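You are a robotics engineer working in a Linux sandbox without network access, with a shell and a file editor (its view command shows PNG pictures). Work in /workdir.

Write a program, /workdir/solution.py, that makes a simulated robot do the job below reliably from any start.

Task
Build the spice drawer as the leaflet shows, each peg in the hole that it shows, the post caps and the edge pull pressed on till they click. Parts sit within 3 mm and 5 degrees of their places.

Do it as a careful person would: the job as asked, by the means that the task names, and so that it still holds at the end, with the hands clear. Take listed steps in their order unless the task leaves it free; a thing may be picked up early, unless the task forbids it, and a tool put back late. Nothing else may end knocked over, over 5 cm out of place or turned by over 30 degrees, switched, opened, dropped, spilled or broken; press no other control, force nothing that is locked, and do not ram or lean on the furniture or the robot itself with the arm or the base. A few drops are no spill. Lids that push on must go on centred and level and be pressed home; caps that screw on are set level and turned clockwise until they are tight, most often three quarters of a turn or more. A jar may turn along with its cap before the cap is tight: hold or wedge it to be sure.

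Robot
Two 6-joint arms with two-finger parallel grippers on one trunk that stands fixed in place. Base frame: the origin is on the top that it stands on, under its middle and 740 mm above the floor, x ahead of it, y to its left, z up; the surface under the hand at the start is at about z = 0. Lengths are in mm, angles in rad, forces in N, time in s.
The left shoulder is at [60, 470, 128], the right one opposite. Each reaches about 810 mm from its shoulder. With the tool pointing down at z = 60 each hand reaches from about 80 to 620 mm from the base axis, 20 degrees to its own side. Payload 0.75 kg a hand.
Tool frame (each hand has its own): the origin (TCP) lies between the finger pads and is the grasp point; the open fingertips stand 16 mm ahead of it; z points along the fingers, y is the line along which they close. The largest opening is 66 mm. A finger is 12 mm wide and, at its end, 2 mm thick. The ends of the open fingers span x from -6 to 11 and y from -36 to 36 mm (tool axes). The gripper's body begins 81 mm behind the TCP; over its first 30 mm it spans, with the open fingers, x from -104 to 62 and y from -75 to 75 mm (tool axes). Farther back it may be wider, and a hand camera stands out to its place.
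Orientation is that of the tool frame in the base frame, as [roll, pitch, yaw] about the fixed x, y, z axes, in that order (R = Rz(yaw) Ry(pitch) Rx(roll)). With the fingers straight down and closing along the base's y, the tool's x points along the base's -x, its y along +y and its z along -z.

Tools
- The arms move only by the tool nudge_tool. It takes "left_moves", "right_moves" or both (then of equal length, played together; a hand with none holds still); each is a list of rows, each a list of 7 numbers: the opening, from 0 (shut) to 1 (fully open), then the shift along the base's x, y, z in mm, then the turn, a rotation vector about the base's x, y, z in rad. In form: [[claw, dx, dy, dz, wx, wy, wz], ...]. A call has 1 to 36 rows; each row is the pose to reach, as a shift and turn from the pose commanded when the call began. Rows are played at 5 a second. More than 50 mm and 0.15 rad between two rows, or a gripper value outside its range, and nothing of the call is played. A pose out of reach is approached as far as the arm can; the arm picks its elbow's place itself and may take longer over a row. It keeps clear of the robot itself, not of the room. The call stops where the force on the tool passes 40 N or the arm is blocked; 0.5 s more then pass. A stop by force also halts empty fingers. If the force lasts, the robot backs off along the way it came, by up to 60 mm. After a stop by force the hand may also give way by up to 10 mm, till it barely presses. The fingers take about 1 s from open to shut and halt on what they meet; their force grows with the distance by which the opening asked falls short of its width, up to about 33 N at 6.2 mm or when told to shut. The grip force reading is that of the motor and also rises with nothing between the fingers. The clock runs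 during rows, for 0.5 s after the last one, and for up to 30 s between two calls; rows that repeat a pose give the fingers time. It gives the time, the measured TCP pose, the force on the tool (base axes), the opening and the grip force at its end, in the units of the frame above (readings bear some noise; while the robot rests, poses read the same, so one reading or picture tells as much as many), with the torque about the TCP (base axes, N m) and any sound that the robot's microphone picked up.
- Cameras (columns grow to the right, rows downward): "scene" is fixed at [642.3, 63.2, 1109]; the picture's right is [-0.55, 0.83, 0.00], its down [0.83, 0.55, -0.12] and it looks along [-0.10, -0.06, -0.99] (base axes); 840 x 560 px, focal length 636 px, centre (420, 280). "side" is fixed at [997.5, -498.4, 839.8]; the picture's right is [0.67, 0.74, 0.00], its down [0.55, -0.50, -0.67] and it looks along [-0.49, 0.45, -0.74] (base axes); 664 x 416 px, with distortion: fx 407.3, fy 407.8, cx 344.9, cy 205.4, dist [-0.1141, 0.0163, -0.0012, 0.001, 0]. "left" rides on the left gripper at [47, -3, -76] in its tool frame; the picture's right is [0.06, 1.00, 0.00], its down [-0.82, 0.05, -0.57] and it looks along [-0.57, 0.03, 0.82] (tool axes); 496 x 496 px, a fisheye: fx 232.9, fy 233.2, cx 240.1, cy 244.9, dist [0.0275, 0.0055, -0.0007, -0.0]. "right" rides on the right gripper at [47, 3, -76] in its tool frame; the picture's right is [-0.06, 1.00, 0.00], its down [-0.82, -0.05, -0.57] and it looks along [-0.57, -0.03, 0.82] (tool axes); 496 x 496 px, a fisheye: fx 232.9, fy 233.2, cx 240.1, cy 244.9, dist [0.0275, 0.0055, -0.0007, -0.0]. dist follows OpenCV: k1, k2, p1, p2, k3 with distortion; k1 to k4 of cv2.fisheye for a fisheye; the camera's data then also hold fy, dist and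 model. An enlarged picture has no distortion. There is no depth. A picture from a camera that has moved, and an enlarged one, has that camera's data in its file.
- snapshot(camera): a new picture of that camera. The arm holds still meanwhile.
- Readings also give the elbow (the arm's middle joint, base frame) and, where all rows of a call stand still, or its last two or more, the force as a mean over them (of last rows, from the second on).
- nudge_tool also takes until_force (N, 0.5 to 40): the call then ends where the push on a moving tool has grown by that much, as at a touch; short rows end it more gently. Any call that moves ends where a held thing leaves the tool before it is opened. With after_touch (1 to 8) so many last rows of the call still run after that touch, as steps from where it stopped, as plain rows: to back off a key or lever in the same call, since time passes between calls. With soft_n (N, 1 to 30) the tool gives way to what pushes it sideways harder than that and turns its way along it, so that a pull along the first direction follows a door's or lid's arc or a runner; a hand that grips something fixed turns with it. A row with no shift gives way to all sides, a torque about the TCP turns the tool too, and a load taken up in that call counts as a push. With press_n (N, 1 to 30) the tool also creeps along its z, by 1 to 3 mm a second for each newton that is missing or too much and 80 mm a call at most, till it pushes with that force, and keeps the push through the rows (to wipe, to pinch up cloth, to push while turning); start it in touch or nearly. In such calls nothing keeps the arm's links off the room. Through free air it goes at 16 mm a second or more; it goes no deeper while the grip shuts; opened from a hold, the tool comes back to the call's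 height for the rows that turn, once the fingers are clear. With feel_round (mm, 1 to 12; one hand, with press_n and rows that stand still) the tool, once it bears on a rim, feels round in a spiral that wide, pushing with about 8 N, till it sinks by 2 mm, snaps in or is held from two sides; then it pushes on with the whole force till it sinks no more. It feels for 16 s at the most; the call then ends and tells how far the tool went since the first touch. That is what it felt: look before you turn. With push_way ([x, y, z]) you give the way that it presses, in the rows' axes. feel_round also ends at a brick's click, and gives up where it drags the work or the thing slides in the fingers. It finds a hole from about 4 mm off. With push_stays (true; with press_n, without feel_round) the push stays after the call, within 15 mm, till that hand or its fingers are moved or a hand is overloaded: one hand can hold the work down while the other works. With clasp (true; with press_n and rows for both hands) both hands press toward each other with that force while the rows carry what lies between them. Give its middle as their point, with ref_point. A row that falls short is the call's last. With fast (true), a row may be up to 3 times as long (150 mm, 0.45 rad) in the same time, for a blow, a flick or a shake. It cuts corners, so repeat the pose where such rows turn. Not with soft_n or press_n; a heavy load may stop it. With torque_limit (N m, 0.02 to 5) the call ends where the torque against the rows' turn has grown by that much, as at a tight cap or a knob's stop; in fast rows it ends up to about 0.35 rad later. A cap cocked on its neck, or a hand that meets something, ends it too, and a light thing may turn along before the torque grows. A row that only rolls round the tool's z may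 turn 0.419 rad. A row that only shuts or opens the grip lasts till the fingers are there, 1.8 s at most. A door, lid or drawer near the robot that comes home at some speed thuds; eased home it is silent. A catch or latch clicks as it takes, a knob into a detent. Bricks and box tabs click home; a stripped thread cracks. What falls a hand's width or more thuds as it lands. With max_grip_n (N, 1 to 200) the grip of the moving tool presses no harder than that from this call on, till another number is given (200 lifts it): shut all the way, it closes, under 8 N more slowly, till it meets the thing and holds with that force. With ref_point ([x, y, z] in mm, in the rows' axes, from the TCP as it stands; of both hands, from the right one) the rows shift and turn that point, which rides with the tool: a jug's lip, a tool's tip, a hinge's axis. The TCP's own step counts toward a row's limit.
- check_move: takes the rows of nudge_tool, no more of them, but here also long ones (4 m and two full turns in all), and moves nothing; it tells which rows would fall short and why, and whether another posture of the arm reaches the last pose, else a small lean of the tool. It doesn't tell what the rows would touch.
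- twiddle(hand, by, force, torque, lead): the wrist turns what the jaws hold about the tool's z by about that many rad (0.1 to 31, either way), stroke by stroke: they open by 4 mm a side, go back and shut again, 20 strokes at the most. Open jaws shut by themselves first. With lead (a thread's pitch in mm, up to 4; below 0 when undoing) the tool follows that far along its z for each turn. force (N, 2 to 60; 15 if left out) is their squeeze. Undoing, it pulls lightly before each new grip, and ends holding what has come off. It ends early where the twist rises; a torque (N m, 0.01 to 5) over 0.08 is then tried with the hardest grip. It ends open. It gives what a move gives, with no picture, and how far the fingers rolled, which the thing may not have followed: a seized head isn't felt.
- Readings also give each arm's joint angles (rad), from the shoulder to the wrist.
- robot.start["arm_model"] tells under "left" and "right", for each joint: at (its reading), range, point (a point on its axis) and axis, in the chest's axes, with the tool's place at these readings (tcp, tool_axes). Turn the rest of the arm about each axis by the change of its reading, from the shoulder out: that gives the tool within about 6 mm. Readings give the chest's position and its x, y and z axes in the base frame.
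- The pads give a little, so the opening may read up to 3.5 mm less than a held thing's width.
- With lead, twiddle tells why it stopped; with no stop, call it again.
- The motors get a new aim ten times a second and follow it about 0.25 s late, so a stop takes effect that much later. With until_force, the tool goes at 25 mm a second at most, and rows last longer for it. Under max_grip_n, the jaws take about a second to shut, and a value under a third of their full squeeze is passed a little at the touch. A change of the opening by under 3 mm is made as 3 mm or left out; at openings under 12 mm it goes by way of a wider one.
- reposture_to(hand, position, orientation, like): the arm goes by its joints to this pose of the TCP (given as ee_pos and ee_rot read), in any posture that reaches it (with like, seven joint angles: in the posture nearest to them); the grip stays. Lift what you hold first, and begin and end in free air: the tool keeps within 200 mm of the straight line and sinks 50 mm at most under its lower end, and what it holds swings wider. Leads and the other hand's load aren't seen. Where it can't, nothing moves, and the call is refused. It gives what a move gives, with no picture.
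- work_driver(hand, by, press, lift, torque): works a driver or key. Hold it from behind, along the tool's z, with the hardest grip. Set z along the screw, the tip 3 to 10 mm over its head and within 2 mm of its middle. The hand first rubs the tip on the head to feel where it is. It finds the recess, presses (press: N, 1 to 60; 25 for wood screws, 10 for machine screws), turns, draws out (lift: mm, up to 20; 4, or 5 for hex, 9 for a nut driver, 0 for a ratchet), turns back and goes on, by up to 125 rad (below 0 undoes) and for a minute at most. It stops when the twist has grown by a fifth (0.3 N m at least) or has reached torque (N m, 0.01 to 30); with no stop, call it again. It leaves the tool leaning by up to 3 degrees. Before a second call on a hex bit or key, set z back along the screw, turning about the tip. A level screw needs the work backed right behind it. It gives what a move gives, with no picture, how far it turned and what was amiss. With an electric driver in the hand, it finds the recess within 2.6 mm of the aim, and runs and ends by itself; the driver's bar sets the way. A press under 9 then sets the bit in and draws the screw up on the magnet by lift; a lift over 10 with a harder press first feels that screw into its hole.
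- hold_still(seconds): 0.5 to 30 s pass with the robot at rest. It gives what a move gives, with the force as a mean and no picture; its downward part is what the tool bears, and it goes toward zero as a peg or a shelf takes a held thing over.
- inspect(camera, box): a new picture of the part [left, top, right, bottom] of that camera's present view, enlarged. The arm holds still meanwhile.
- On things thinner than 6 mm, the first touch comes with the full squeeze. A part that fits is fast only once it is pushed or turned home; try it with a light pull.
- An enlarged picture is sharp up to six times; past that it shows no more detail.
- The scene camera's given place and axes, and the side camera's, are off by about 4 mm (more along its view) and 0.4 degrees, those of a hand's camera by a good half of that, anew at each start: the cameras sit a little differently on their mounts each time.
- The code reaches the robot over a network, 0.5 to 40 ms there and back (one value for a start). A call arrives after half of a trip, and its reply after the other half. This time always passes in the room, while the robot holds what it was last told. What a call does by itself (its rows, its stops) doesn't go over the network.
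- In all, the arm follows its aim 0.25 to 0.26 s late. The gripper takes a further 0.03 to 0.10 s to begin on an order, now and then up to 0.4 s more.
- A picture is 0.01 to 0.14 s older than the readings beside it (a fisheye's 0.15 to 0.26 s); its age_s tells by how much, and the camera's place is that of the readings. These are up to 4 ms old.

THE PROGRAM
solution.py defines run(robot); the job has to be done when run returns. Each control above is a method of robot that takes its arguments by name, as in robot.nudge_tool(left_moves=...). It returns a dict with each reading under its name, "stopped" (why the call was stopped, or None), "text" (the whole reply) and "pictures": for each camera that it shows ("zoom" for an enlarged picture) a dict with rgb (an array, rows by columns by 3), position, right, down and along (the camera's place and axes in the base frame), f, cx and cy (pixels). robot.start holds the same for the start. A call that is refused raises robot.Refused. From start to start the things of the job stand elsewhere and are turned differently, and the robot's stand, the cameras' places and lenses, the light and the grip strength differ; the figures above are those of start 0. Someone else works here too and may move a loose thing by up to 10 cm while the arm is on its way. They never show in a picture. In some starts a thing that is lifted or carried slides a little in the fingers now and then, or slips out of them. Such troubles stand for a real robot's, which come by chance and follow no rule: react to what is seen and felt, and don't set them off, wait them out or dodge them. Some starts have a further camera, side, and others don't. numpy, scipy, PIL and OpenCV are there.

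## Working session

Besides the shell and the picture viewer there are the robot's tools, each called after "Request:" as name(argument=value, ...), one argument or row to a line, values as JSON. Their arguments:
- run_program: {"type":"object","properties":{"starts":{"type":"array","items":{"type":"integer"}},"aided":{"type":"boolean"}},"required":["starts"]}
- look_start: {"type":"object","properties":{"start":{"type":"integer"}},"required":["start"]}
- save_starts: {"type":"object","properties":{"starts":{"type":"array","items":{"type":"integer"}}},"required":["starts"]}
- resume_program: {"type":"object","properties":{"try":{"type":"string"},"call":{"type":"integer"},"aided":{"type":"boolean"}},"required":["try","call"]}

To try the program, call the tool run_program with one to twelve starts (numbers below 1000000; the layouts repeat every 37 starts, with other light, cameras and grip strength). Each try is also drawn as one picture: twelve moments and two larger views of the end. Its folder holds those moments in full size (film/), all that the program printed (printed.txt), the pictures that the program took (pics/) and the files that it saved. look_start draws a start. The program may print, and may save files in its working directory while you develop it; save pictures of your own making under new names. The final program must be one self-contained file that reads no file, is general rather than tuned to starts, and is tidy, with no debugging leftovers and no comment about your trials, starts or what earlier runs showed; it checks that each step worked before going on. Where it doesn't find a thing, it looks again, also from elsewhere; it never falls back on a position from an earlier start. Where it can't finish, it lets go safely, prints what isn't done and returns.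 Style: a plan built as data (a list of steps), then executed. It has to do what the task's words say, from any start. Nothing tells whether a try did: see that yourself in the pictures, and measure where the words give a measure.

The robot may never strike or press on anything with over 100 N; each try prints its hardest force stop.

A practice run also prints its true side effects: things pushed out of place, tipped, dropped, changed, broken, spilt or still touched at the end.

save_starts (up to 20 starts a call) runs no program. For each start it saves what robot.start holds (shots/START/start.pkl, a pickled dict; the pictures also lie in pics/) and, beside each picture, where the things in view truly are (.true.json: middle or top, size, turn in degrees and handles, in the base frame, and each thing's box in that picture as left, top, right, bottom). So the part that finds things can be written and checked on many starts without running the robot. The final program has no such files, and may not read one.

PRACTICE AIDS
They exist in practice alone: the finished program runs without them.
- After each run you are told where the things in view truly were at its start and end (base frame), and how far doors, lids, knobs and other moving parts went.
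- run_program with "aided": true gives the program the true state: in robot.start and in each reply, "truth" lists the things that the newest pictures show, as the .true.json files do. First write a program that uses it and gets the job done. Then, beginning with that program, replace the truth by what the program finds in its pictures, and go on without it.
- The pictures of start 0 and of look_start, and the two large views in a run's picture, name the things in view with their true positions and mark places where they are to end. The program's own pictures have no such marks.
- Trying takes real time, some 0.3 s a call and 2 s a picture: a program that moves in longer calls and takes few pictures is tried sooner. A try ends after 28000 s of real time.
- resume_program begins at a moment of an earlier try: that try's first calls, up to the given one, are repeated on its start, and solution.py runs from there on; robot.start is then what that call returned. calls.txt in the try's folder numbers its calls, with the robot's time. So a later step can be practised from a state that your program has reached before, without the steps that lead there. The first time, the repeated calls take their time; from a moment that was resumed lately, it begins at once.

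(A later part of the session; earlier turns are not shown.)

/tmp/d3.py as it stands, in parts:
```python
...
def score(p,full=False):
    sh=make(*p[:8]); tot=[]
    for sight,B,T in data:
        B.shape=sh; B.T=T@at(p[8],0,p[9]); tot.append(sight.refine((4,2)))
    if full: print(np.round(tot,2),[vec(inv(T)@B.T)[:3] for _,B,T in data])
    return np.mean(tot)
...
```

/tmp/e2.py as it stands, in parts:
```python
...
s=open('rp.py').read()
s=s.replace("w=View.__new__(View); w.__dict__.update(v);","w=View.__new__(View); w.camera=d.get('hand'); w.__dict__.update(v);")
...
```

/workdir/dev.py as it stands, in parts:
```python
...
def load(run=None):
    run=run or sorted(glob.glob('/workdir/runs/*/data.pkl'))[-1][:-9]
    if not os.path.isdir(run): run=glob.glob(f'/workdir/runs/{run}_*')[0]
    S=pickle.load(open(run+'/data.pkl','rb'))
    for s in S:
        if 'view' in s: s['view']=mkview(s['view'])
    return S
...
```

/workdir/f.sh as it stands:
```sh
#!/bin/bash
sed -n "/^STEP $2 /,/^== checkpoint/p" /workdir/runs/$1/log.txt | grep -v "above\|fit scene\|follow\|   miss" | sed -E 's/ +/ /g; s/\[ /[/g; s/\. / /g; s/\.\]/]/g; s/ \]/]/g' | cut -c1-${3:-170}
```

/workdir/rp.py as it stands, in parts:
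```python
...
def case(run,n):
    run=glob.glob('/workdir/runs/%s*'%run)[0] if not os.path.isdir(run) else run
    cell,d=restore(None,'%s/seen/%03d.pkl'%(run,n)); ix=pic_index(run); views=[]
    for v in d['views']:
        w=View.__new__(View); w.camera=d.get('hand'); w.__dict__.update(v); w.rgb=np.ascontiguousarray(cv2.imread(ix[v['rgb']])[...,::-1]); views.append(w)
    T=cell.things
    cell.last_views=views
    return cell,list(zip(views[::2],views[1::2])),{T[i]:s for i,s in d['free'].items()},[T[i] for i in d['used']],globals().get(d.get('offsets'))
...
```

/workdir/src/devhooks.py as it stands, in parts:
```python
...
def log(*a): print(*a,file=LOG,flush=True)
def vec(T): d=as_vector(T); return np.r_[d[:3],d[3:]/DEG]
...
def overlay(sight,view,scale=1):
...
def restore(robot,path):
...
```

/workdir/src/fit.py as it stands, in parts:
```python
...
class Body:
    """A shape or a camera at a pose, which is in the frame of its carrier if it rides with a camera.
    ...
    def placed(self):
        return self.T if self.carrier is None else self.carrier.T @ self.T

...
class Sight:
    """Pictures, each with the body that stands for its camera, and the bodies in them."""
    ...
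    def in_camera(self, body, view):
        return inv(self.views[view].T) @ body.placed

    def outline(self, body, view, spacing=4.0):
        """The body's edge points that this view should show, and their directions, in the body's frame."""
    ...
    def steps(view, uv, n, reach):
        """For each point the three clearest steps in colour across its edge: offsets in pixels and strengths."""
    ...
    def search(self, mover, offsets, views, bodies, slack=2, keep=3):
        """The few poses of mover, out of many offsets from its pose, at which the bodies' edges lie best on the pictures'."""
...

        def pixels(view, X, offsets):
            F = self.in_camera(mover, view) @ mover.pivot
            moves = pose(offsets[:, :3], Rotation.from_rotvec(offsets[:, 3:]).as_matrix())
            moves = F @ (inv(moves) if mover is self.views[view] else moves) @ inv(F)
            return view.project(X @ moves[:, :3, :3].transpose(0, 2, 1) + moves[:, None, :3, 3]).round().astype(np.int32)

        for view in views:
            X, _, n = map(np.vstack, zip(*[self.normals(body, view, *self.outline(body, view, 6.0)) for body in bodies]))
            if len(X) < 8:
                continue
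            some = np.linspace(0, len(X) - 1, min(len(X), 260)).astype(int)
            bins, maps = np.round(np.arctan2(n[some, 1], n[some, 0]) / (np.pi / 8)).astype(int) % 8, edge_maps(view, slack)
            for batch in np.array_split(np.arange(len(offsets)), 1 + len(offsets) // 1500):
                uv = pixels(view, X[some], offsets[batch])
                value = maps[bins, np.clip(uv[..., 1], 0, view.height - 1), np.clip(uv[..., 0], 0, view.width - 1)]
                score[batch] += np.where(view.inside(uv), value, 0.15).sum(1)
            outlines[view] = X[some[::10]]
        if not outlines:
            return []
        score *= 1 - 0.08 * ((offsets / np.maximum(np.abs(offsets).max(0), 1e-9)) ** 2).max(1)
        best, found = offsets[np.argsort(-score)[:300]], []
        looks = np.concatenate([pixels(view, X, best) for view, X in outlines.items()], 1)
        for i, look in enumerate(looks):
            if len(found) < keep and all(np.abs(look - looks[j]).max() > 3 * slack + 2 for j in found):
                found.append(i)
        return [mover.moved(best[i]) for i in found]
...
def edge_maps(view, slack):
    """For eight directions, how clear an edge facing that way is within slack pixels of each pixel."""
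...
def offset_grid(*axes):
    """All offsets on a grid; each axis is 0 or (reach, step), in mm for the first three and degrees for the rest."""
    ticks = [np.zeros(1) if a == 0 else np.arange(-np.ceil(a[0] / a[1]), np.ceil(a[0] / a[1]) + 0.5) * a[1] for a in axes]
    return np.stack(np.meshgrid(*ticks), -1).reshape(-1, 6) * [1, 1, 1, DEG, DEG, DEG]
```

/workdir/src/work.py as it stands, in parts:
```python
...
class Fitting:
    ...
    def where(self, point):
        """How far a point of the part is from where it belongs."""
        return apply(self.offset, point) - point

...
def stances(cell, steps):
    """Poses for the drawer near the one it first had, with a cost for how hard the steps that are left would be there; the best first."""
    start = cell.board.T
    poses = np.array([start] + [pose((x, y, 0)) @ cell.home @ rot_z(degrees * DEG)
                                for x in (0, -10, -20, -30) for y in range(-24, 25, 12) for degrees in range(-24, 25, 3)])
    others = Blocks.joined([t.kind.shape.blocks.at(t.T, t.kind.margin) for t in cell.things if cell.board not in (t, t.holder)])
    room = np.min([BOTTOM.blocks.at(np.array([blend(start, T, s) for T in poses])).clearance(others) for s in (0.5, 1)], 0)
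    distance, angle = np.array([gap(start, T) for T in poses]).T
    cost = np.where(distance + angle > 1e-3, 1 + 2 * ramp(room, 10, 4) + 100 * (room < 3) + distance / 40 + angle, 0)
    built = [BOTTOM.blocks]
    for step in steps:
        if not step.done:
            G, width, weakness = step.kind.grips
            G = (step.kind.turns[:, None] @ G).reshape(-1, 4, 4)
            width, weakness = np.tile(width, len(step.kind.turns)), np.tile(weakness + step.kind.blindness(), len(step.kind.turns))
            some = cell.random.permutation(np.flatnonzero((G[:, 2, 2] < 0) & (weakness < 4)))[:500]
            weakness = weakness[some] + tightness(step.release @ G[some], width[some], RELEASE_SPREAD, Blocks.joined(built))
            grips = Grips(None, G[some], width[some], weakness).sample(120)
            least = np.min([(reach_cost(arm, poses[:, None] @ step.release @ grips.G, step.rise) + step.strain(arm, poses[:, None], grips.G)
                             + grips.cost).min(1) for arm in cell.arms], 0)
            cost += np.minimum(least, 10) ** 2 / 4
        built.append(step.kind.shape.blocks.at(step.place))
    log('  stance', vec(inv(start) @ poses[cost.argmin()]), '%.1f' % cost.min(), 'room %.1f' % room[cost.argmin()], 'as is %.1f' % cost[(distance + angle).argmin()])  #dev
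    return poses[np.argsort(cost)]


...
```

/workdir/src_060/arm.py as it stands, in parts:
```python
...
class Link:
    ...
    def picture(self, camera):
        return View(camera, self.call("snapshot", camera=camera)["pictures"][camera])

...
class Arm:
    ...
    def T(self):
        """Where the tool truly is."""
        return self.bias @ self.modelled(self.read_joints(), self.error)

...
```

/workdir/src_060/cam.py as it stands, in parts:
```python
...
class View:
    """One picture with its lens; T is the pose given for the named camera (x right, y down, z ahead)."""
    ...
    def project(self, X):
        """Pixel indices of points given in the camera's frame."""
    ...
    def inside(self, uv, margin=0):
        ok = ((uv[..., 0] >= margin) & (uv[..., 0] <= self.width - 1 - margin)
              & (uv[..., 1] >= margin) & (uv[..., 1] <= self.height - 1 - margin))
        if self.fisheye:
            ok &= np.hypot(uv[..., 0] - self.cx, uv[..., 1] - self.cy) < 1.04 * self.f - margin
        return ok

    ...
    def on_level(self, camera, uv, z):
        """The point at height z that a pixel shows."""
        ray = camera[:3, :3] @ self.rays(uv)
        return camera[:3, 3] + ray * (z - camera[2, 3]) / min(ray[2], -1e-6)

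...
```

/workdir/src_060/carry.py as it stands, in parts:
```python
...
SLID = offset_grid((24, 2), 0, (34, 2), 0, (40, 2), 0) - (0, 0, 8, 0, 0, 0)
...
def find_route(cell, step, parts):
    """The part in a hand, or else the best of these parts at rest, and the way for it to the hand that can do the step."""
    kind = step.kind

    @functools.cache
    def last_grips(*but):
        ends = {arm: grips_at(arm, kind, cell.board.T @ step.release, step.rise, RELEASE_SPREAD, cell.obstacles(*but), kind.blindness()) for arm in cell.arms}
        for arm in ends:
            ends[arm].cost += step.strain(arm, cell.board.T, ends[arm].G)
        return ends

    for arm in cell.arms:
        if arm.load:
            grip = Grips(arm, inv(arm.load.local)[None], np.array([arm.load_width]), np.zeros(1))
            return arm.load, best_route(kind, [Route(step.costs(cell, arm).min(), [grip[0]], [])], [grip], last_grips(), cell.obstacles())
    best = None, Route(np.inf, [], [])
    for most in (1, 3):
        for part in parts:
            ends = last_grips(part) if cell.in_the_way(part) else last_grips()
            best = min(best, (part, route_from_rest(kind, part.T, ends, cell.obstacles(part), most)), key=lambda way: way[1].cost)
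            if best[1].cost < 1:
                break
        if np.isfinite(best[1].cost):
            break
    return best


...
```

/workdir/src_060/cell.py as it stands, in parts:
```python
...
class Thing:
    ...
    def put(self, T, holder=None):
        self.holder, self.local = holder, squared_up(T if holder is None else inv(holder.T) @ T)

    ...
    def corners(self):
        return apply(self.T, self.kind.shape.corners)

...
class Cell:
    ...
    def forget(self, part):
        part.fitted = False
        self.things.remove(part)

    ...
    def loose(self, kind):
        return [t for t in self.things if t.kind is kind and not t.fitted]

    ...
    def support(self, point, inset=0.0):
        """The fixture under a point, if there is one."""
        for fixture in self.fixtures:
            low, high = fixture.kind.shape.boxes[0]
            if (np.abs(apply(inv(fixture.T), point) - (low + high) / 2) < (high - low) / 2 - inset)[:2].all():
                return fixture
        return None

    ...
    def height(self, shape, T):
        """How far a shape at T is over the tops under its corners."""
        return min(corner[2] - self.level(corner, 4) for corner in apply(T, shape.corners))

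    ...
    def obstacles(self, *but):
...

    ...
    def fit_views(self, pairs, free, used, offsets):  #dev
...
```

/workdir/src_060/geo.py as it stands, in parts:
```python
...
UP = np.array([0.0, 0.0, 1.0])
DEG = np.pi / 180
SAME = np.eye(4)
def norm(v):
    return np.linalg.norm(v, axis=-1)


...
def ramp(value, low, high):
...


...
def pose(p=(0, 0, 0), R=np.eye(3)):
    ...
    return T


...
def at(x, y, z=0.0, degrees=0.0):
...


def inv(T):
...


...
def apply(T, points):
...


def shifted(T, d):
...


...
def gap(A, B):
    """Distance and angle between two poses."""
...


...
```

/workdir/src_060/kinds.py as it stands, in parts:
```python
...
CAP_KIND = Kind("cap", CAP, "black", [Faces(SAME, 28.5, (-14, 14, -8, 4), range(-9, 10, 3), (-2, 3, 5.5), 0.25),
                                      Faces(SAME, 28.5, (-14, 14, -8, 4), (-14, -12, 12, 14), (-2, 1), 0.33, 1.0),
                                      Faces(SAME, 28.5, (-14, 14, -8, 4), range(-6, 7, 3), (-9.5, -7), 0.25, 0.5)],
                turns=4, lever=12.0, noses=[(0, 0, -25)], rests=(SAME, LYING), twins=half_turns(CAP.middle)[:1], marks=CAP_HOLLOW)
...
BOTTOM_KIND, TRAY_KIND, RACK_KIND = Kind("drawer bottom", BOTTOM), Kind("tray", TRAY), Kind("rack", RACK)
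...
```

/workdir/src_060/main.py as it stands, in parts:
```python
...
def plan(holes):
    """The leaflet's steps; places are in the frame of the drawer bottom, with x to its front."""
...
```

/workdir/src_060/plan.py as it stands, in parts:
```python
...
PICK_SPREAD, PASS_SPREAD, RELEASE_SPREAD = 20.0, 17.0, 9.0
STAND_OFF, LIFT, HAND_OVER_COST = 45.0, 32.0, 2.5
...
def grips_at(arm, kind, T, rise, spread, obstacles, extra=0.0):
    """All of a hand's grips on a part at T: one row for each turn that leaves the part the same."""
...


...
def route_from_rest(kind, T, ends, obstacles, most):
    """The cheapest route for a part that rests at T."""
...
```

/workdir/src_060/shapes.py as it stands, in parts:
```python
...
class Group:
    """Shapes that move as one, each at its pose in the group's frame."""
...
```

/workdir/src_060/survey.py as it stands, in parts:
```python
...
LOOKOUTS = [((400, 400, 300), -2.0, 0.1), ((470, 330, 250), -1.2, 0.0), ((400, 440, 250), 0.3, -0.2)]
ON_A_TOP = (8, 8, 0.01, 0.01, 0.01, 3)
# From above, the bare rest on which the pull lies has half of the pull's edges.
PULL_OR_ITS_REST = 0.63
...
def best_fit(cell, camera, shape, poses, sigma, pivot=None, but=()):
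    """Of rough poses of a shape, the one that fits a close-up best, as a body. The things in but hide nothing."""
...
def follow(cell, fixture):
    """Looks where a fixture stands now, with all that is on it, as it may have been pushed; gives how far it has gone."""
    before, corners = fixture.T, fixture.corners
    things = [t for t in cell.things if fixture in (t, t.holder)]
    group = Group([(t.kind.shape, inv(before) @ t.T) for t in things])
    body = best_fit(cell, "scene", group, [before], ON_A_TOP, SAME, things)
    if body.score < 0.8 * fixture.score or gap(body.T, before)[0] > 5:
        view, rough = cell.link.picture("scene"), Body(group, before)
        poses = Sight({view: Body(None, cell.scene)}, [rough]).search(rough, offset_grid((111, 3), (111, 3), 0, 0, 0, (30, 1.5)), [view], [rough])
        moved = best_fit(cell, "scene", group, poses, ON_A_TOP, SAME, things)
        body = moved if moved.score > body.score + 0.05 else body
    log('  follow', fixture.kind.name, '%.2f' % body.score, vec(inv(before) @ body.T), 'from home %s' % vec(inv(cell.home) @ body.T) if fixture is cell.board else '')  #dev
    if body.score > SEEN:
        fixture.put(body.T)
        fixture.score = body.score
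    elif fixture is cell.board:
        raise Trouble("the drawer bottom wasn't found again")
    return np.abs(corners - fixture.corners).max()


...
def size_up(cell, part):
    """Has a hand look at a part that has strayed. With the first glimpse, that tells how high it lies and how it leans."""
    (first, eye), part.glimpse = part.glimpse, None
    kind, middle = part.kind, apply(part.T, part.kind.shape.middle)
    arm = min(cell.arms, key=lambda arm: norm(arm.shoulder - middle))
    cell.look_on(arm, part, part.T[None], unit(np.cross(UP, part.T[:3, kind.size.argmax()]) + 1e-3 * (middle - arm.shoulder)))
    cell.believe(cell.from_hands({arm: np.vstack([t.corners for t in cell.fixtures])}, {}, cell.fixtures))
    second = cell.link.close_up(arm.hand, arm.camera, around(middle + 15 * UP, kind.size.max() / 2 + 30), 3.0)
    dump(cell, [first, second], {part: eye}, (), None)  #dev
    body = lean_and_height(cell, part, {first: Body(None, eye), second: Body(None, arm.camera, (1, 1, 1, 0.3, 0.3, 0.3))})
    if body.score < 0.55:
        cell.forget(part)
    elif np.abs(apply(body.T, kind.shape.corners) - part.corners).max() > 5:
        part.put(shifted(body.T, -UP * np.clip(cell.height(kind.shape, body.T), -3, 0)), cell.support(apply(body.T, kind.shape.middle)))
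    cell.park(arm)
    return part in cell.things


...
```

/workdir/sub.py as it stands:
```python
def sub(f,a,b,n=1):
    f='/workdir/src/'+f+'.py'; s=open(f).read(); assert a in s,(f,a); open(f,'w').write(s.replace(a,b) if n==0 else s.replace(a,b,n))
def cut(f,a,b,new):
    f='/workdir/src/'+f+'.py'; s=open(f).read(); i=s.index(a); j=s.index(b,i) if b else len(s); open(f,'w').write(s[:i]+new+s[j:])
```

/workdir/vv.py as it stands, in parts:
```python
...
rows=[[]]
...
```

```bash
cd /workdir && ./f.sh 060_start141 19 190 2>&1 | grep -v "miss " | head -22 | cut -c1-200
```

```text
STEP 19 the cap at (108, 128) on the drawer bottom
 route 4.3 [553.1 308.6 27.1] [('l', array([0 , 3.5, 10.7]), 'h-90 p0.92 r0')]
 #245 hand l drawer 0.74/116 tray 0.19/665 cap 0.05/241 [0.8 -0.6 0 0 0 -0.1] caml [0.5 -0.4 1.1 0 0.1 0.5]
TROUBLE things aren't where they were call 1356 
 #246 at the trouble
 marks edge pull [14.4 -5.6 -7.3 -19.5]
 marks cap [-0 -16.8]
 marks cap [-0 -22.2]
 watch 1.9 [-45.5 159.9 32.8] y [-0.6 0.8 -0.2]
 #274 hand l drawer 0.92/64 tray 0.19/485 caml [0.4 -0.8 -1.7 0.2 0 0.2]
TROUBLE things aren't where they were call 1399 
 #275 at the trouble
 watch 1.8 [29.9 -101.8 74.1] y [-0.6 0.8 -0.2]
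 #291 hand l tray 0.11/223 caml [-0.6 -1 -0.8 0.3 -0.1 -0.1]
TROUBLE things aren't where they were call 1424 
 #292 at the trouble
 route 7.3 [459.7 282.6 28.3] [('l', array([-3.5, 0 , 10.7]), 'h-0 p0.92 r0')]
 #308 hand l tray 0.19/444 cap 0.58/236 [1.1 -0.3 0 -0.1 -0 0.8] caml [-0.1 -0.5 -1 -0.5 -0.2 -1.1]
TROUBLE things aren't where they were call 1449 
 #309 at the trouble
 route 9.2 [370.3 362 8.6] [('l', array([11.2, -0 , 9]), 'h180 p0.65 r1')]
 #325 hand l tray 0.03/348 cap 0.52/213 [-1.5 -2.9 -0 0 0 0.7] caml [1.7 2.5 2 -2.2 1.4 -0.1]
```

```bash
cd /workdir && grep -n "follow tray\|STEP 1[89]\|TROUBLE" runs/060_start141/log.txt | tail -22 | head -10 | cut -c1-150; awk '/STEP 19/{f=1} f&&/fit scene/' runs/060_start141/log.txt | head -14 | cut -c1-120; ./py vv.py 060_start141 400 243 246
```

```text
785:TROUBLE things aren't where they were call 1356 
795:  follow tray 0.23 [ 63.6 -45.    0.    0.    0.   -1.1] 
821:  follow tray 0.31 [ 61.8 -50.   -0.   -0.   -0.   -1.6] 
824:TROUBLE things aren't where they were call 1399 
834:  follow tray 0.31 [ 61.8 -49.9  -0.   -0.   -0.   -1.6] 
845:  follow tray 0.30 [ 61.6 -51.3  -0.    0.   -0.   -1.8] 
848:TROUBLE things aren't where they were call 1424 
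858:  follow tray 0.31 [ 61.6 -50.9  -0.   -0.   -0.   -1.8] 
869:  follow tray 0.32 [ 61.6 -51.9   0.    0.   -0.   -1.6] 
872:TROUBLE things aren't where they were call 1449 
  #240 fit scene 0.77/2542 [467.3 -70.5  22.    0.   -0.   -7. ]
  #241 fit scene 0.07/1146 [511.6 231.4  19.    0.   -0.   -0.4]
  #242 fit scene 0.23/1075 [579.7 183.3  19.    0.   -0.    0.2]
  #243 fit scene 0.22/1030 [579.9 170.2  19.    0.   -0.   -0.2]
  #244 fit scene 0.15/1032 [432.8 183.1  19.    0.   -0.    2.9]
  #247 fit scene 0.77/2542 [467.3 -70.5  22.    0.   -0.   -7. ]
  #248 fit scene 0.83/1423 [ 530.7 -386.3    9.    -0.     0.    -0.2]
  #249 fit scene 0.07/1146 [511.8 231.4  19.    0.   -0.   -0.5]
  #250 fit scene 0.23/1074 [579.6 183.3  19.    0.   -0.    0.2]
  #251 fit scene 0.22/1018 [579.9 164.4  19.    0.   -0.   -0.2]
  #252 fit scene 0.22/1047 [579.8 181.9  19.    0.   -0.    1.1]
  #256 fit scene 0.40/438 [ 470.5  366.8    2.6 -163.7  -72.4    0.7]
  #257 fit scene 0.63/286 [ 486.1  376.5    9.6   -1.6    0.4 -130.7]
  #258 fit scene 0.84/285 [473.9 362.6   9.9   0.3   0.5  48.5]
```

View /workdir/v/a.jpg

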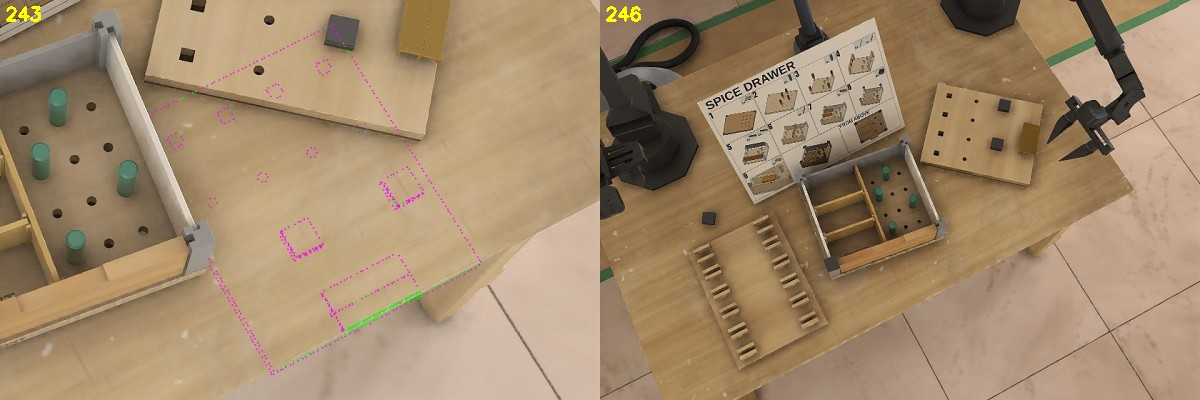

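```bash
cd /workdir && cat > /tmp/e.py <<'E'
from sub import *
cut('survey','''    if body.score < 0.8 * fixture.score or gap(body.T, before)[0] > 5:
''','''    log('  follow',''','''    for degrees in (30, 180):
        if body.score < 0.8 * fixture.score or degrees == 30 and gap(body.T, before)[0] > 5:
            view, rough = cell.link.picture("scene"), Body(group, before)
            offsets = offset_grid((120, 3), (120, 3), 0, 0, 0, (degrees, 1.5))
            poses = Sight({view: Body(None, cell.scene)}, [rough]).search(rough, offsets, [view], [rough])
            moved = best_fit(cell, "scene", group, poses, ON_A_TOP, SAME, things)
            body = moved if moved.score > body.score + 0.05 else body
''')
E
./py /tmp/e.py; cat > /tmp/a.py <<'E'
from rp import *
import resource,time
cell,extra=restore(None,'runs/060_start141/cp_19.pkl')
ps=sorted(glob.glob('runs/060_start141/pics/*_scene.png'),key=lambda p:int(os.path.basename(p).split('_')[0]))
p=[p for p in ps if int(os.path.basename(p).split('_')[0])>1400][2]
d=json.load(open(p[:-3]+'json')); d['rgb']=cv2.imread(p)[...,::-1]; view=View('scene',d)
fixture=[t for t in cell.things if t.kind is TRAY_KIND][0]; before=fixture.T
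group = Group([(t.kind.shape, inv(before) @ t.T) for t in cell.things if fixture in (t, t.holder)])
t=time.time()
rough=Body(group,before)
poses = Sight({view: Body(None, cell.scene)}, [rough]).search(rough, offset_grid((120, 3), (120, 3), 0, 0, 0, (180, 1.5)), [view], [rough])
print([vec(inv(before)@T) for T in poses],time.time()-t,resource.getrusage(0).ru_maxrss//1024)
E
./py /tmp/a.py; ./f.sh 060_start139 21 190 2>&1 | grep -v "miss " | head -14 | cut -c1-200; grep "stance\|slid\|TROUBLE\|believed\|  seen\|STEP 1 \|STEP 10" runs/060_start139/log.txt | head -42 | cut -c1-110
```

```text
[array([-111. ,  -96. ,    0. ,   -0. ,    0. , -115.5]), array([-105., -105.,    0.,    0.,    0., -120.]), array([-120., -120.,    0.,    0.,    0., -138.])] 13.671133518218994 305
STEP 21 the cap at (-108, 128) on the drawer bottom
 lay aside cap 0 inf
 stance [13 -17.9 0 -0 -0 -7.2] 3.1 room 10.0 as is 4.8
 pinch left 0.3 [-11 148 -10] [1.3 -3.7 -9.2]
 pinch right 0.3 [-19 -148 -10] [0 3 -9.6]
 #316 hand l drawer 0.69/207 caml [0.7 -0.5 -0.1 0.2 0 -0]
 #317 hand r drawer 0.64/274 camr [0.2 1.8 0.3 0.6 0.7 -0.1]
 tips [array([-10.5, 144 , -11.9]), array([-18.7, -145.1, -12.7])] [array([-1.5, 4.3, 0.9]), array([-3.7, -7 , 2.2])] [array([0., 0., 0]), array([0., 0., 0])]
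 tips [array([-10.2, 143.8, -11.9]), array([-18.2, -145 , -12.9])] [array([2.2, 9.1, 1.6]), array([-7.3, -15.1, 5.2])] [array([0., 0., 0]), array([0., 0., 0])]
 tips [array([-8.1, 143.7, -11.9]), array([-17.6, -145 , -13.4])] [array([4.7, 16.3, 3.1]), array([-9.4, -21.5, 6.1])] [array([0., 0., 0]), array([0., 0., 0])]
 tips [array([-14.8, 147.1, -12.7]), array([-15.8, -142 , -14.7])] [array([-3.9, 23.2, 5.1]), array([1.5, -10.2, -0.8])] [array([0., 0., 0]), array([0., 0., 0])]
 slid 0.2 [-1.1 3.4 0 -0 -0 1.4]
 tips [array([-13.9, 146.6, -12.5]), array([-17.4, -142.2, -14.2])] [array([-8.2, 27.3, 6.1]), array([-0.1, -11.1, -0.6])] [array([2.1, -1.9, 0]), array([-1.3, -1.2, 0])]
 slid 0.5 [-1.4 3 0 -0 -0 0.9]
STEP 1 the drawer bottom within reach
  stance [-18.5 -25.2   0.   -0.   -0.  -12. ] 9.5 room 10.0 as is 54.6
  slid 0.2 [3.2 2.8 0.  0.  0.  0.4]
  slid 0.5 [ 0.2  3.5  0.  -0.  -0.  -0.7]
  slid 0.8 [ 1.5  6.6 -0.   0.  -0.   0.7]
  believed [ 3.8 12.3  0.   0.   0.   3.1]
  seen [ 7.4 13.  -0.   0.   0.   3.3]
  stance [-10.7  -0.8  -0.   -0.   -0.   32.7] 8.7 room 9.1 as is 19.7
  slid 0.2 [ 1.5  3.7  0.  -0.  -0.  -1.3]
TROUBLE the drawer bottom slipped from between the fingertips call 190 
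  stance [-22.6 -24.4  -0.   -0.   -0.   18.3] 9.9 room 7.8 as is 54.1
  slid 0.2 [ 4.   2.6  0.  -0.  -0.  -0.6]
  slid 0.5 [ 1.6  0.5  0.   0.  -0.  -0.9]
  slid 0.8 [ 8.   2.9  0.  -0.  -0.  -3.9]
  slid 1 [ 1.8 -1.8  0.  -0.   0.   0. ]
  believed [ 1.8 -1.8  0.  -0.   0.   0. ]
  seen [15.6  0.   0.   0.  -0.   1.9]
  stance [ -6.2  -2.8   0.   -0.   -0.  -37.9] 8.5 room 7.2 as is 10.3
  slid 0.2 [ 1.5 -2.5  0.  -0.   0.   0.5]
  slid 0.5 [ 1.9 -3.5  0.  -0.   0.   0.4]
  slid 0.8 [ 1.1 -1.1  0.  -0.   0.   0. ]
  slid 1 [-2.1  2.2  0.  -0.  -0.  -1.4]
  slid 1 [-2.2  2.2  0.  -0.  -0.  -1.6]
  slid 1 [-2.3  2.2  0.  -0.  -0.  -1.6]
  believed [-2.3  2.2  0.   0.  -0.  -1.6]
  seen [ 4.1  3.9 -0.   0.   0.  -1.3]
  stance [0. 0. 0. 0. 0. 0.] 8.0 room 10.0 as is 8.0
STEP 10 the drawer within reach
  stance [-13.2  -7.3  -0.   -0.   -0.   31.3] 5.9 room 10.0 as is 6.4
  slid 0.2 [-1.3  5.7  0.  -0.  -0.  -2.5]
  slid 0.5 [ 2.6  7.9  0.  -0.  -0.  -9.3]
  believed [ 12.1   6.6   0.    0.    0.  -25. ]
  seen [ 13.7   5.8   0.    0.    0.  -25.7]
  stance [0. 0. 0. 0. 0. 0.] 5.1 room 10.0 as is 5.1
  stance [ 13.  -17.9   0.   -0.   -0.   -7.2] 3.1 room 10.0 as is 4.8
  slid 0.2 [-1.1  3.4  0.  -0.  -0.   1.4]
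  slid 0.5 [-1.4  3.   0.  -0.  -0.   0.9]
  slid 0.8 [-3.3  5.4  0.  -0.  -0.   1.6]
  believed [-6.4  8.5  0.   0.   0.   3.1]
  seen [-7.8  8.5  0.   0.   0.   3.2]
  stance [16.9 -5.8  0.  -0.  -0.  -9.2] 2.8 room 10.0 as is 4.1
  slid 0.2 [-1.4  1.1  0.  -0.   0.   1.3]
```

```bash
cd /workdir && cat > /tmp/a.py <<'E'
from rp import *
cell,extra=restore(None,'runs/060_start139/cp_21.pkl')
for t in cell.things:
    if not t.fitted: print(t.kind.name, t.T[:3,3], vec(t.T)[3:], t.strayed)
cell,extra=restore(None,'runs/060_start141/cp_19.pkl')
ps=sorted(glob.glob('runs/060_start141/pics/*_scene.png'),key=lambda p:int(os.path.basename(p).split('_')[0]))
p=[p for p in ps if int(os.path.basename(p).split('_')[0])>1400][2]
d=json.load(open(p[:-3]+'json')); d['rgb']=cv2.imread(p)[...,::-1]; view=View('scene',d); print(p)
C=[view.on_level(cell.scene,np.array([u-600,v])*1.4,19) for u,v in ((935,83),(1044,103),(1031,183),(921,163))]; print(np.array(C),np.mean(C,0))
E
./py /tmp/a.py; grep -n "follow tray\|follow rack" runs/060_start139/log.txt | awk '{s=$0; sub(/^[^[]*\[/,"",s); sub(/\].*/,"",s); split(s,a," "); if (a[1]*a[1]+a[2]*a[2]>4) print}' | head; n=$(grep "at the trouble" runs/060_start139/log.txt | sed -n 2p | sed 's/.*#//; s/ .*//'); ./py vv.py 060_start139 420 $n
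```

```text
drawer bottom [471.2   6.2  22. ] [  0.    0.  -14.3] False
leaflet [292.  -27.5   4.7] [  1.  -29.5   2.7] False
rack [ 523.6 -327.1    9. ] [ 0. -0.  1.] False
tray [502.7 291.7  19. ] [ 0.   0.  -2.3] False
edge pull [608.1 286.7  36.2] [-0.   0.  -2.4] False
cap [ 248.7 -498.7    5.1] [ 0.3 -1.  90.4] True
runs/060_start141/pics/1436_scene.png
[[241.4 189.7  19. ]
 [434.9 425.2  19. ]
 [616.7 270.5  19. ]
 [433.2  41.9  19. ]] [431.5 231.8  19. ]
```

View /workdir/v/a.jpg

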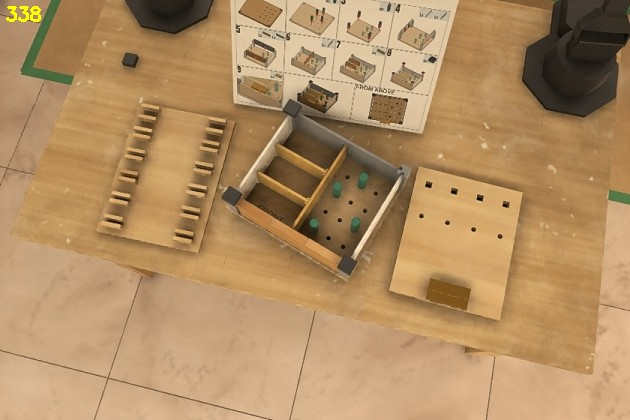

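```bash
cd /workdir && grep -n "STEP 1[89]\|STEP 2[01]\| route\|marks cap\|size up\|TROUBLE" runs/060_start139/log.txt | awk -F: '$1>0' | grep -A14 "STEP 18" | cut -c1-170; sed -n '/STEP 0/,/STEP 1 /p' runs/060_start139/log.txt | grep "route\|marks\|size up" | cut -c1-120; grep -n "marks cap\|size up" runs/060_start139/log.txt | head -5 | cut -c1-150; cat > /tmp/a.py <<'E'
from rp import *
cell,extra=restore(None,'runs/060_start139/cp_21.pkl'); steps=plan(extra['holes'])
cap=cell.loose(CAP_KIND)[0]
for z in (5.1,6.6,8.1):
    cap.put(at(248.7,-498.7,z,90.4))
    p,r=find_route(cell,steps[21],[cap]); print(z,r.cost,[(g.arm.hand) for g in r.grips], np.isfinite(grips_at(cell.arms[1],CAP_KIND,cap.T,LIFT,PICK_SPREAD,cell.obstacles(cap)).cost).sum())
E
./py /tmp/a.py
```

```text
897:STEP 18 the cap at (108, -128) on the drawer bottom
904:  #295 size up cap 0.81/276 [-0.2 -0.3  9.  -3.1  1.6  0.6]
905: route 4.2 [ 498.2 -500.     8.1] [('r', array([-0. , -3.5, 10.7]), 'h90 p0.92 r0')]
927:STEP 19 the cap at (108, 128) on the drawer bottom
932: route 4.7 [539.3 208.3  27.1] [('l', array([ 0. ,  2.8, 11.2]), 'h-90 p0.79 r0')]
954:STEP 20 the cap at (-108, -128) on the drawer bottom
959: route 4.2 [541.4 263.   27.1] [('l', array([ 0. ,  3.5, 10.7]), 'h-90 p0.92 r0')]
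983:STEP 21 the cap at (-108, 128) on the drawer bottom
1017:  marks cap [ -0.  -21.2]
1051:TROUBLE there is no way to get the cap to its place call 1706 
1066:  #347 size up cap 0.74/281 [ 0.  -0.   8.2  0.9 -0.8 -0.7]
1069:TROUBLE there is no way to get the cap to its place call 1722 
1083:  marks cap [ -0.  -27.5]
1088:  #360 size up cap 0.80/276 [ 0.   0.  10.9 -0.1 -0.5  0.1]
1121:  marks cap [ -0.  -21.6]
 route 4.6 [546.4 371.   27.1] [('l', array([ 0. ,  3.5, 10.7]), 'h-90 p0.92 r0')]
 route 4.9 [459.    1.9  30.1] [('r', array([-0. , -2.1, 11.5]), 'h90 p0.65 r0')]
 route 4.6 [544.2 316.8  27.1] [('l', array([ 0. ,  3.5, 10.7]), 'h-90 p0.92 r0')]
 route 4.8 [459.    1.9  30.1] [('r', array([-0. , -3.5, 10.7]), 'h90 p0.92 r0')]
116:  marks cap [ -0. -28.]
593:  #212 size up oak 0.87/444 [-0.1  0.3 -0.3  0.   0.2  0. ] err[-0.5 10.1  1.4]
904:  #295 size up cap 0.81/276 [-0.2 -0.3  9.  -3.1  1.6  0.6]
1017:  marks cap [ -0.  -21.2]
1066:  #347 size up cap 0.74/281 [ 0.  -0.   8.2  0.9 -0.8 -0.7]
5.1 inf [] 0
6.6 11.530724156763844 ['right', 'left'] 126
8.1 10.9841094579117 ['right', 'left'] 496
```

```bash
cd /workdir && grep -h "   !" runs/060_start13[89]/log.txt | grep -v heard | head -8 | cut -c1-260; cat > /tmp/a.py <<'E'
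from rp import *
cell,extra=restore(None,'runs/060_start141/cp_19.pkl')
p='runs/060_start141/pics/1436_scene.png'
d=json.load(open(p[:-3]+'json')); d['rgb']=cv2.imread(p)[...,::-1]; view=View('scene',d); print(view.width,view.height)
k=view.height/400
C=[view.on_level(cell.scene,np.array([u-600,v])*k,19) for u,v in ((935,83),(1044,103),(1031,183),(921,163))]; print(np.array(C),np.mean(C,0))
E
./py /tmp/a.py
```

```text
   ! 188 nudge_tool ['stops so far: 1', 'stopped in row 6 (right hand): the arm was blocked (hand on something outside); the commanded pose is now the measured one']
   ! 217 nudge_tool ['stops so far: 2', 'stopped in row 6 (right hand): the arm was blocked (hand on something outside); the commanded pose is now the measured one']
   ! 246 nudge_tool ['stops so far: 3', 'stopped in row 6 (right hand): the arm was blocked (hand on something outside); the commanded pose is now the measured one']
   ! 275 nudge_tool ['stops so far: 4', 'stopped in row 6 (right hand): the arm was blocked (hand on something outside); the commanded pose is now the measured one']
   ! 336 nudge_tool ['stops so far: 5', 'stopped in row 8 (left hand): the arm was blocked (hand on something outside); the commanded pose is now the measured one']
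   ! 364 nudge_tool ['stops so far: 6', 'stopped in row 9 (left hand): the arm was blocked (hand on something outside); the commanded pose is now the measured one']
   ! 806 nudge_tool ['stops so far: 7', 'stopped in row 8 (left hand): the arm was blocked (hand on something outside); the commanded pose is now the measured one']
   ! 835 nudge_tool ['stops so far: 8', 'stopped in row 4 (left hand): the arm was blocked (hand on something outside); the commanded pose is now the measured one']
840 560
[[241.4 189.7  19. ]
 [434.9 425.2  19. ]
 [616.7 270.5  19. ]
 [433.2  41.9  19. ]] [431.5 231.8  19. ]
```

```bash
cd /workdir && grep -n "def tripped" -A6 src/devhooks.py | cut -c1-220; cat >> /tmp/a.py <<'E'
sight,bodies=cell.sight([view],(),cell.things); cv2.imwrite('v/a.jpg',overlay(sight,view))
E
./py /tmp/a.py >/dev/null
```

```text
70:def tripped(cell):
71-    SHOT[0]+=1
72-    try: cv2.imwrite('%s/%03d.jpg'%(PICDIR,SHOT[0]),cell.link.close_up('scene',cell.scene,around((450,0,0),260)).rgb[...,::-1]); log('  #%d at the trouble'%SHOT[0])
73-    except Exception as e: log(e)
74-def missed(arm,miss):
75-    d=(jacobian(arm.meant)@miss)[:3]; MISSES.append((arm.hand,arm.load.kind.name if arm.load else '',arm.meant,miss,arm.trim,d))
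76-    if norm(d)>3.5: log('   miss',arm.hand[0],d,(miss*1e3).round())
```

View /workdir/v/a.jpg

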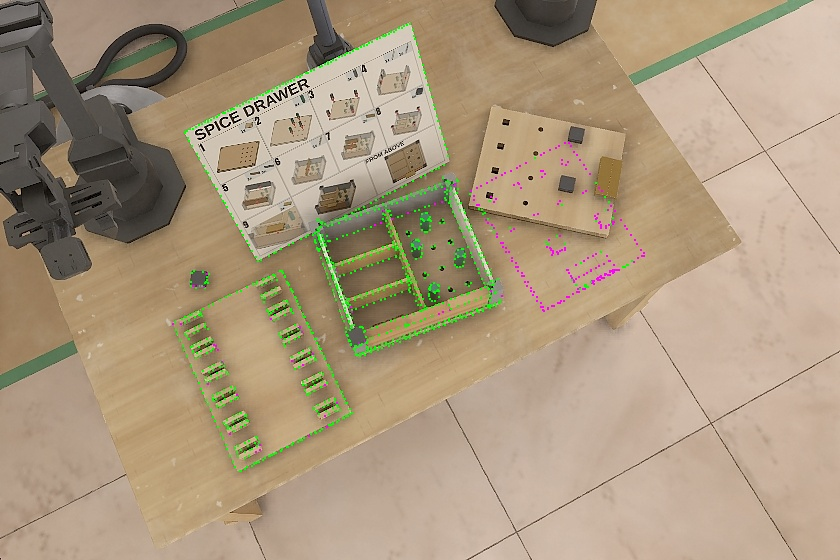

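```bash
cd /workdir && cat > /tmp/e.py <<'E'
from sub import *
cut('fit','''        def pixels(view, X, offsets):
''','''        if not outlines:''','''        def pixels(view, X, offsets):
            F = self.in_camera(mover, view) @ mover.pivot
            moves = pose(offsets[:, :3], Rotation.from_rotvec(offsets[:, 3:]).as_matrix())
            moves = F @ (inv(moves) if mover is self.views[view] else moves) @ inv(F)
            return view.project(X @ moves[:, :3, :3].transpose(0, 2, 1) + moves[:, None, :3, 3])

        turns, which = np.unique(np.round(offsets[:, 3:] / (6 * DEG)), axis=0, return_inverse=True)
        for view in views:
            edges = [(self.in_camera(body, view), *self.outline(body, view, 6.0)) for body in bodies]
            X, ahead = (np.vstack([apply(C, P + step * D) for C, P, D in edges]) for step in (0, 0.2))
            if len(X) < 8:
                continue
            some = np.linspace(0, len(X) - 1, min(len(X), 260)).astype(int)
            along = np.subtract(*(pixels(view, points[some], np.c_[0 * turns, turns * 6 * DEG]) for points in (ahead, X)))
            bins, maps = np.round(np.arctan2(along[..., 0], -along[..., 1]) / (np.pi / 8)).astype(int) % 8, edge_maps(view, slack)
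            for batch in np.array_split(np.arange(len(offsets)), 1 + len(offsets) // 1500):
                uv = pixels(view, X[some], offsets[batch]).round().astype(np.int32)
                value = maps[bins[which.ravel()[batch]], np.clip(uv[..., 1], 0, view.height - 1), np.clip(uv[..., 0], 0, view.width - 1)]
                score[batch] += np.where(view.inside(uv), value, 0.15).sum(1)
            outlines[view] = X[some[::10]]
''')
cut('survey','''    for degrees in (30, 180):
''','''    log('  follow',''','''    if body.score < 0.8 * fixture.score or gap(body.T, before)[0] > 5:
        view, rough = cell.link.picture("scene"), Body(group, before)
        poses = Sight({view: Body(None, cell.scene)}, [rough]).search(rough, PUSHED, [view], [rough], keep=4)
        moved = best_fit(cell, "scene", group, poses, ON_A_TOP, SAME, things)
        body = moved if moved.score > body.score + 0.05 else body
''')
sub('survey','''ON_A_TOP = (8, 8, 0.01, 0.01, 0.01, 3)
''','''ON_A_TOP, PUSHED = (8, 8, 0.01, 0.01, 0.01, 3), offset_grid((130, 3.5), (130, 3.5), 0, 0, 0, (90, 2))
''')
sub('survey','''    if body.score < 0.55:
        cell.forget(part)
    elif np.abs(apply(body.T, kind.shape.corners) - part.corners).max() > 5:
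        part.put(shifted(body.T, -UP * np.clip(cell.height(kind.shape, body.T), -3, 0)), cell.support(apply(body.T, kind.shape.middle)))
''','''    corners = apply(body.T, kind.shape.corners)
    shift = (corners - part.corners).mean(0)
    if body.score < 0.55:
        cell.forget(part)
    elif np.abs(corners - part.corners - shift).max() > 4 or norm(shift) > 12:
        sunk = max(np.clip(-cell.height(kind.shape, body.T), 0, 3), -corners[:, 2].min())
        part.put(shifted(body.T, UP * sunk), cell.support(corners.mean(0)))
''')
sub('carry','''            best = min(best, (part, route_from_rest(kind, part.T, ends, cell.obstacles(part), most)), key=lambda way: way[1].cost)
''','''            route = route_from_rest(kind, part.T, ends, cell.obstacles(part), most)
            # Caps are hard to pass from hand to hand, so each side of the drawer should use its own.
            route.cost += 4 * (kind is CAP_KIND and part.T[1, 3] * step.place[1, 3] < 0)
            best = min(best, (part, route), key=lambda way: way[1].cost)
''')
sub('work','''1 + 2 * ramp(room, 10, 4) + 100 * (room < 3) + distance / 40 + angle, 0)''','''2 + 2 * ramp(room, 10, 4) + 100 * (room < 3) + distance / 40 + 4 * angle, 0)''')
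E
./py /tmp/e.py; cat > /tmp/a.py <<'E'
from rp import *
import resource,time
for run,cp,p,kind in (('141',19,'1436_scene',TRAY_KIND),('143',1,None,RACK_KIND)):
    cell,extra=restore(None,'runs/060_start%s/cp_%02d.pkl'%(run,cp))
    p='runs/060_start%s/pics/%s.png'%(run,p) if p else sorted(glob.glob('runs/060_start143/pics/*_scene.png'),key=lambda p:int(os.path.basename(p).split('_')[0]))[-1]
    d=json.load(open(p[:-3]+'json')); d['rgb']=cv2.imread(p)[...,::-1]; view=View('scene',d)
    fixture=[t for t in cell.things if t.kind is kind][0]; before=fixture.T
    group = Group([(t.kind.shape, inv(before) @ t.T) for t in cell.things if fixture in (t, t.holder)])
    t=time.time(); rough=Body(group,before)
    poses = Sight({view: Body(None, cell.scene)}, [rough]).search(rough, PUSHED, [view], [rough],keep=4)
    print([vec(inv(before)@T)[[0,1,5]] for T in poses],time.time()-t,resource.getrusage(0).ru_maxrss//1024)
for n in (225,235):
    cell,pairs,free,used,offs=case('057_start137',n); t=time.time()
    part=list(free)[0]; b=cell.fit_views(pairs,free,used,SLID)[part]
    print(n,'%.2f'%b.score,vec(inv(part.T@part.pivot)@b.placed@part.pivot),'%.1f'%(time.time()-t))
E
./py /tmp/a.py; grep -n "TROUBLE\|STEP 1 \|STEP 10\|pinch\|   !\|stance" runs/060_start138/log.txt | grep -v heard | head -24 | cut -c1-120
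```

```text
[array([-101.5,   45.5,   48. ]), array([-94.5,  42. ,  52. ]), array([-94.5,  42. ,  44. ]), array([-101.5,   52.5,   42. ])] 4.597167491912842 213
[array([-17.5,  17.5,   6. ]), array([-17.5,  24.5,   8. ]), array([-17.5,  10.5,   4. ]), array([-21. ,  17.5,  10. ])] 5.229394435882568 214
225 0.80 [ -5.2  -0.2 -29.7  -0.3  -0.5  -0. ] 0.7
235 0.79 [ -8.5  -0.4 -31.6  -0.6   5.9   0. ] 0.7
86:STEP 1 the drawer bottom within reach
87:  stance [-29.5 -13.3   0.   -0.    0.   24. ] 23.2 room 5.4 as is 89.3
88:  pinch left 2.3 [-55. 148. -10.] [ -1.  -0. -10.]
89:  pinch right 2.3 [   0. -148.  -10.] [ 2.8  1.  -9.6]
118:  stance [-13.6 -11.5   0.   -0.   -0.    2.2] 19.3 room 10.0 as is 30.7
119:  pinch left 1.4 [-48.8 148.  -10. ] [ 4.5 -1.6 -8.8]
120:  pinch right 2.1 [  18.8 -148.   -10. ] [ 3.7  1.3 -9.2]
125:   ! 188 nudge_tool ['stops so far: 1', 'stopped in row 6 (right hand): the arm was blocked (hand on something outsi
127:TROUBLE the arms met something as they took hold of the drawer bottom call 188 
141:  stance [-14.2  -9.6   0.   -0.   -0.    1.6] 16.2 room 10.0 as is 32.8
142:  pinch left 1.3 [-46.5 148.  -10. ] [ 4.5 -1.6 -8.8]
143:  pinch right 2.0 [  16.5 -148.   -10. ] [ 3.7  1.3 -9.2]
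148:   ! 217 nudge_tool ['stops so far: 2', 'stopped in row 6 (right hand): the arm was blocked (hand on something outsi
150:TROUBLE the arms met something as they took hold of the drawer bottom call 217 
164:  stance [-15.   -8.9   0.   -0.   -0.    1.2] 19.2 room 10.0 as is 32.5
165:  pinch left 1.3 [-44.7 148.  -10. ] [ 4.5 -1.6 -8.8]
166:  pinch right 2.0 [  14.7 -148.   -10. ] [ 3.7  1.3 -9.2]
171:   ! 246 nudge_tool ['stops so far: 3', 'stopped in row 6 (right hand): the arm was blocked (hand on something outsi
173:TROUBLE the arms met something as they took hold of the drawer bottom call 246 
187:  stance [-15.1  -8.8   0.   -0.   -0.    1.1] 19.5 room 10.0 as is 32.2
188:  pinch left 1.3 [-44.5 148.  -10. ] [ 4.5 -1.6 -8.8]
189:  pinch right 2.0 [  14.5 -148.   -10. ] [ 3.7  1.3 -9.2]
194:   ! 275 nudge_tool ['stops so far: 4', 'stopped in row 6 (right hand): the arm was blocked (hand on something outsi
196:TROUBLE the arms met something as they took hold of the drawer bottom call 275 
```

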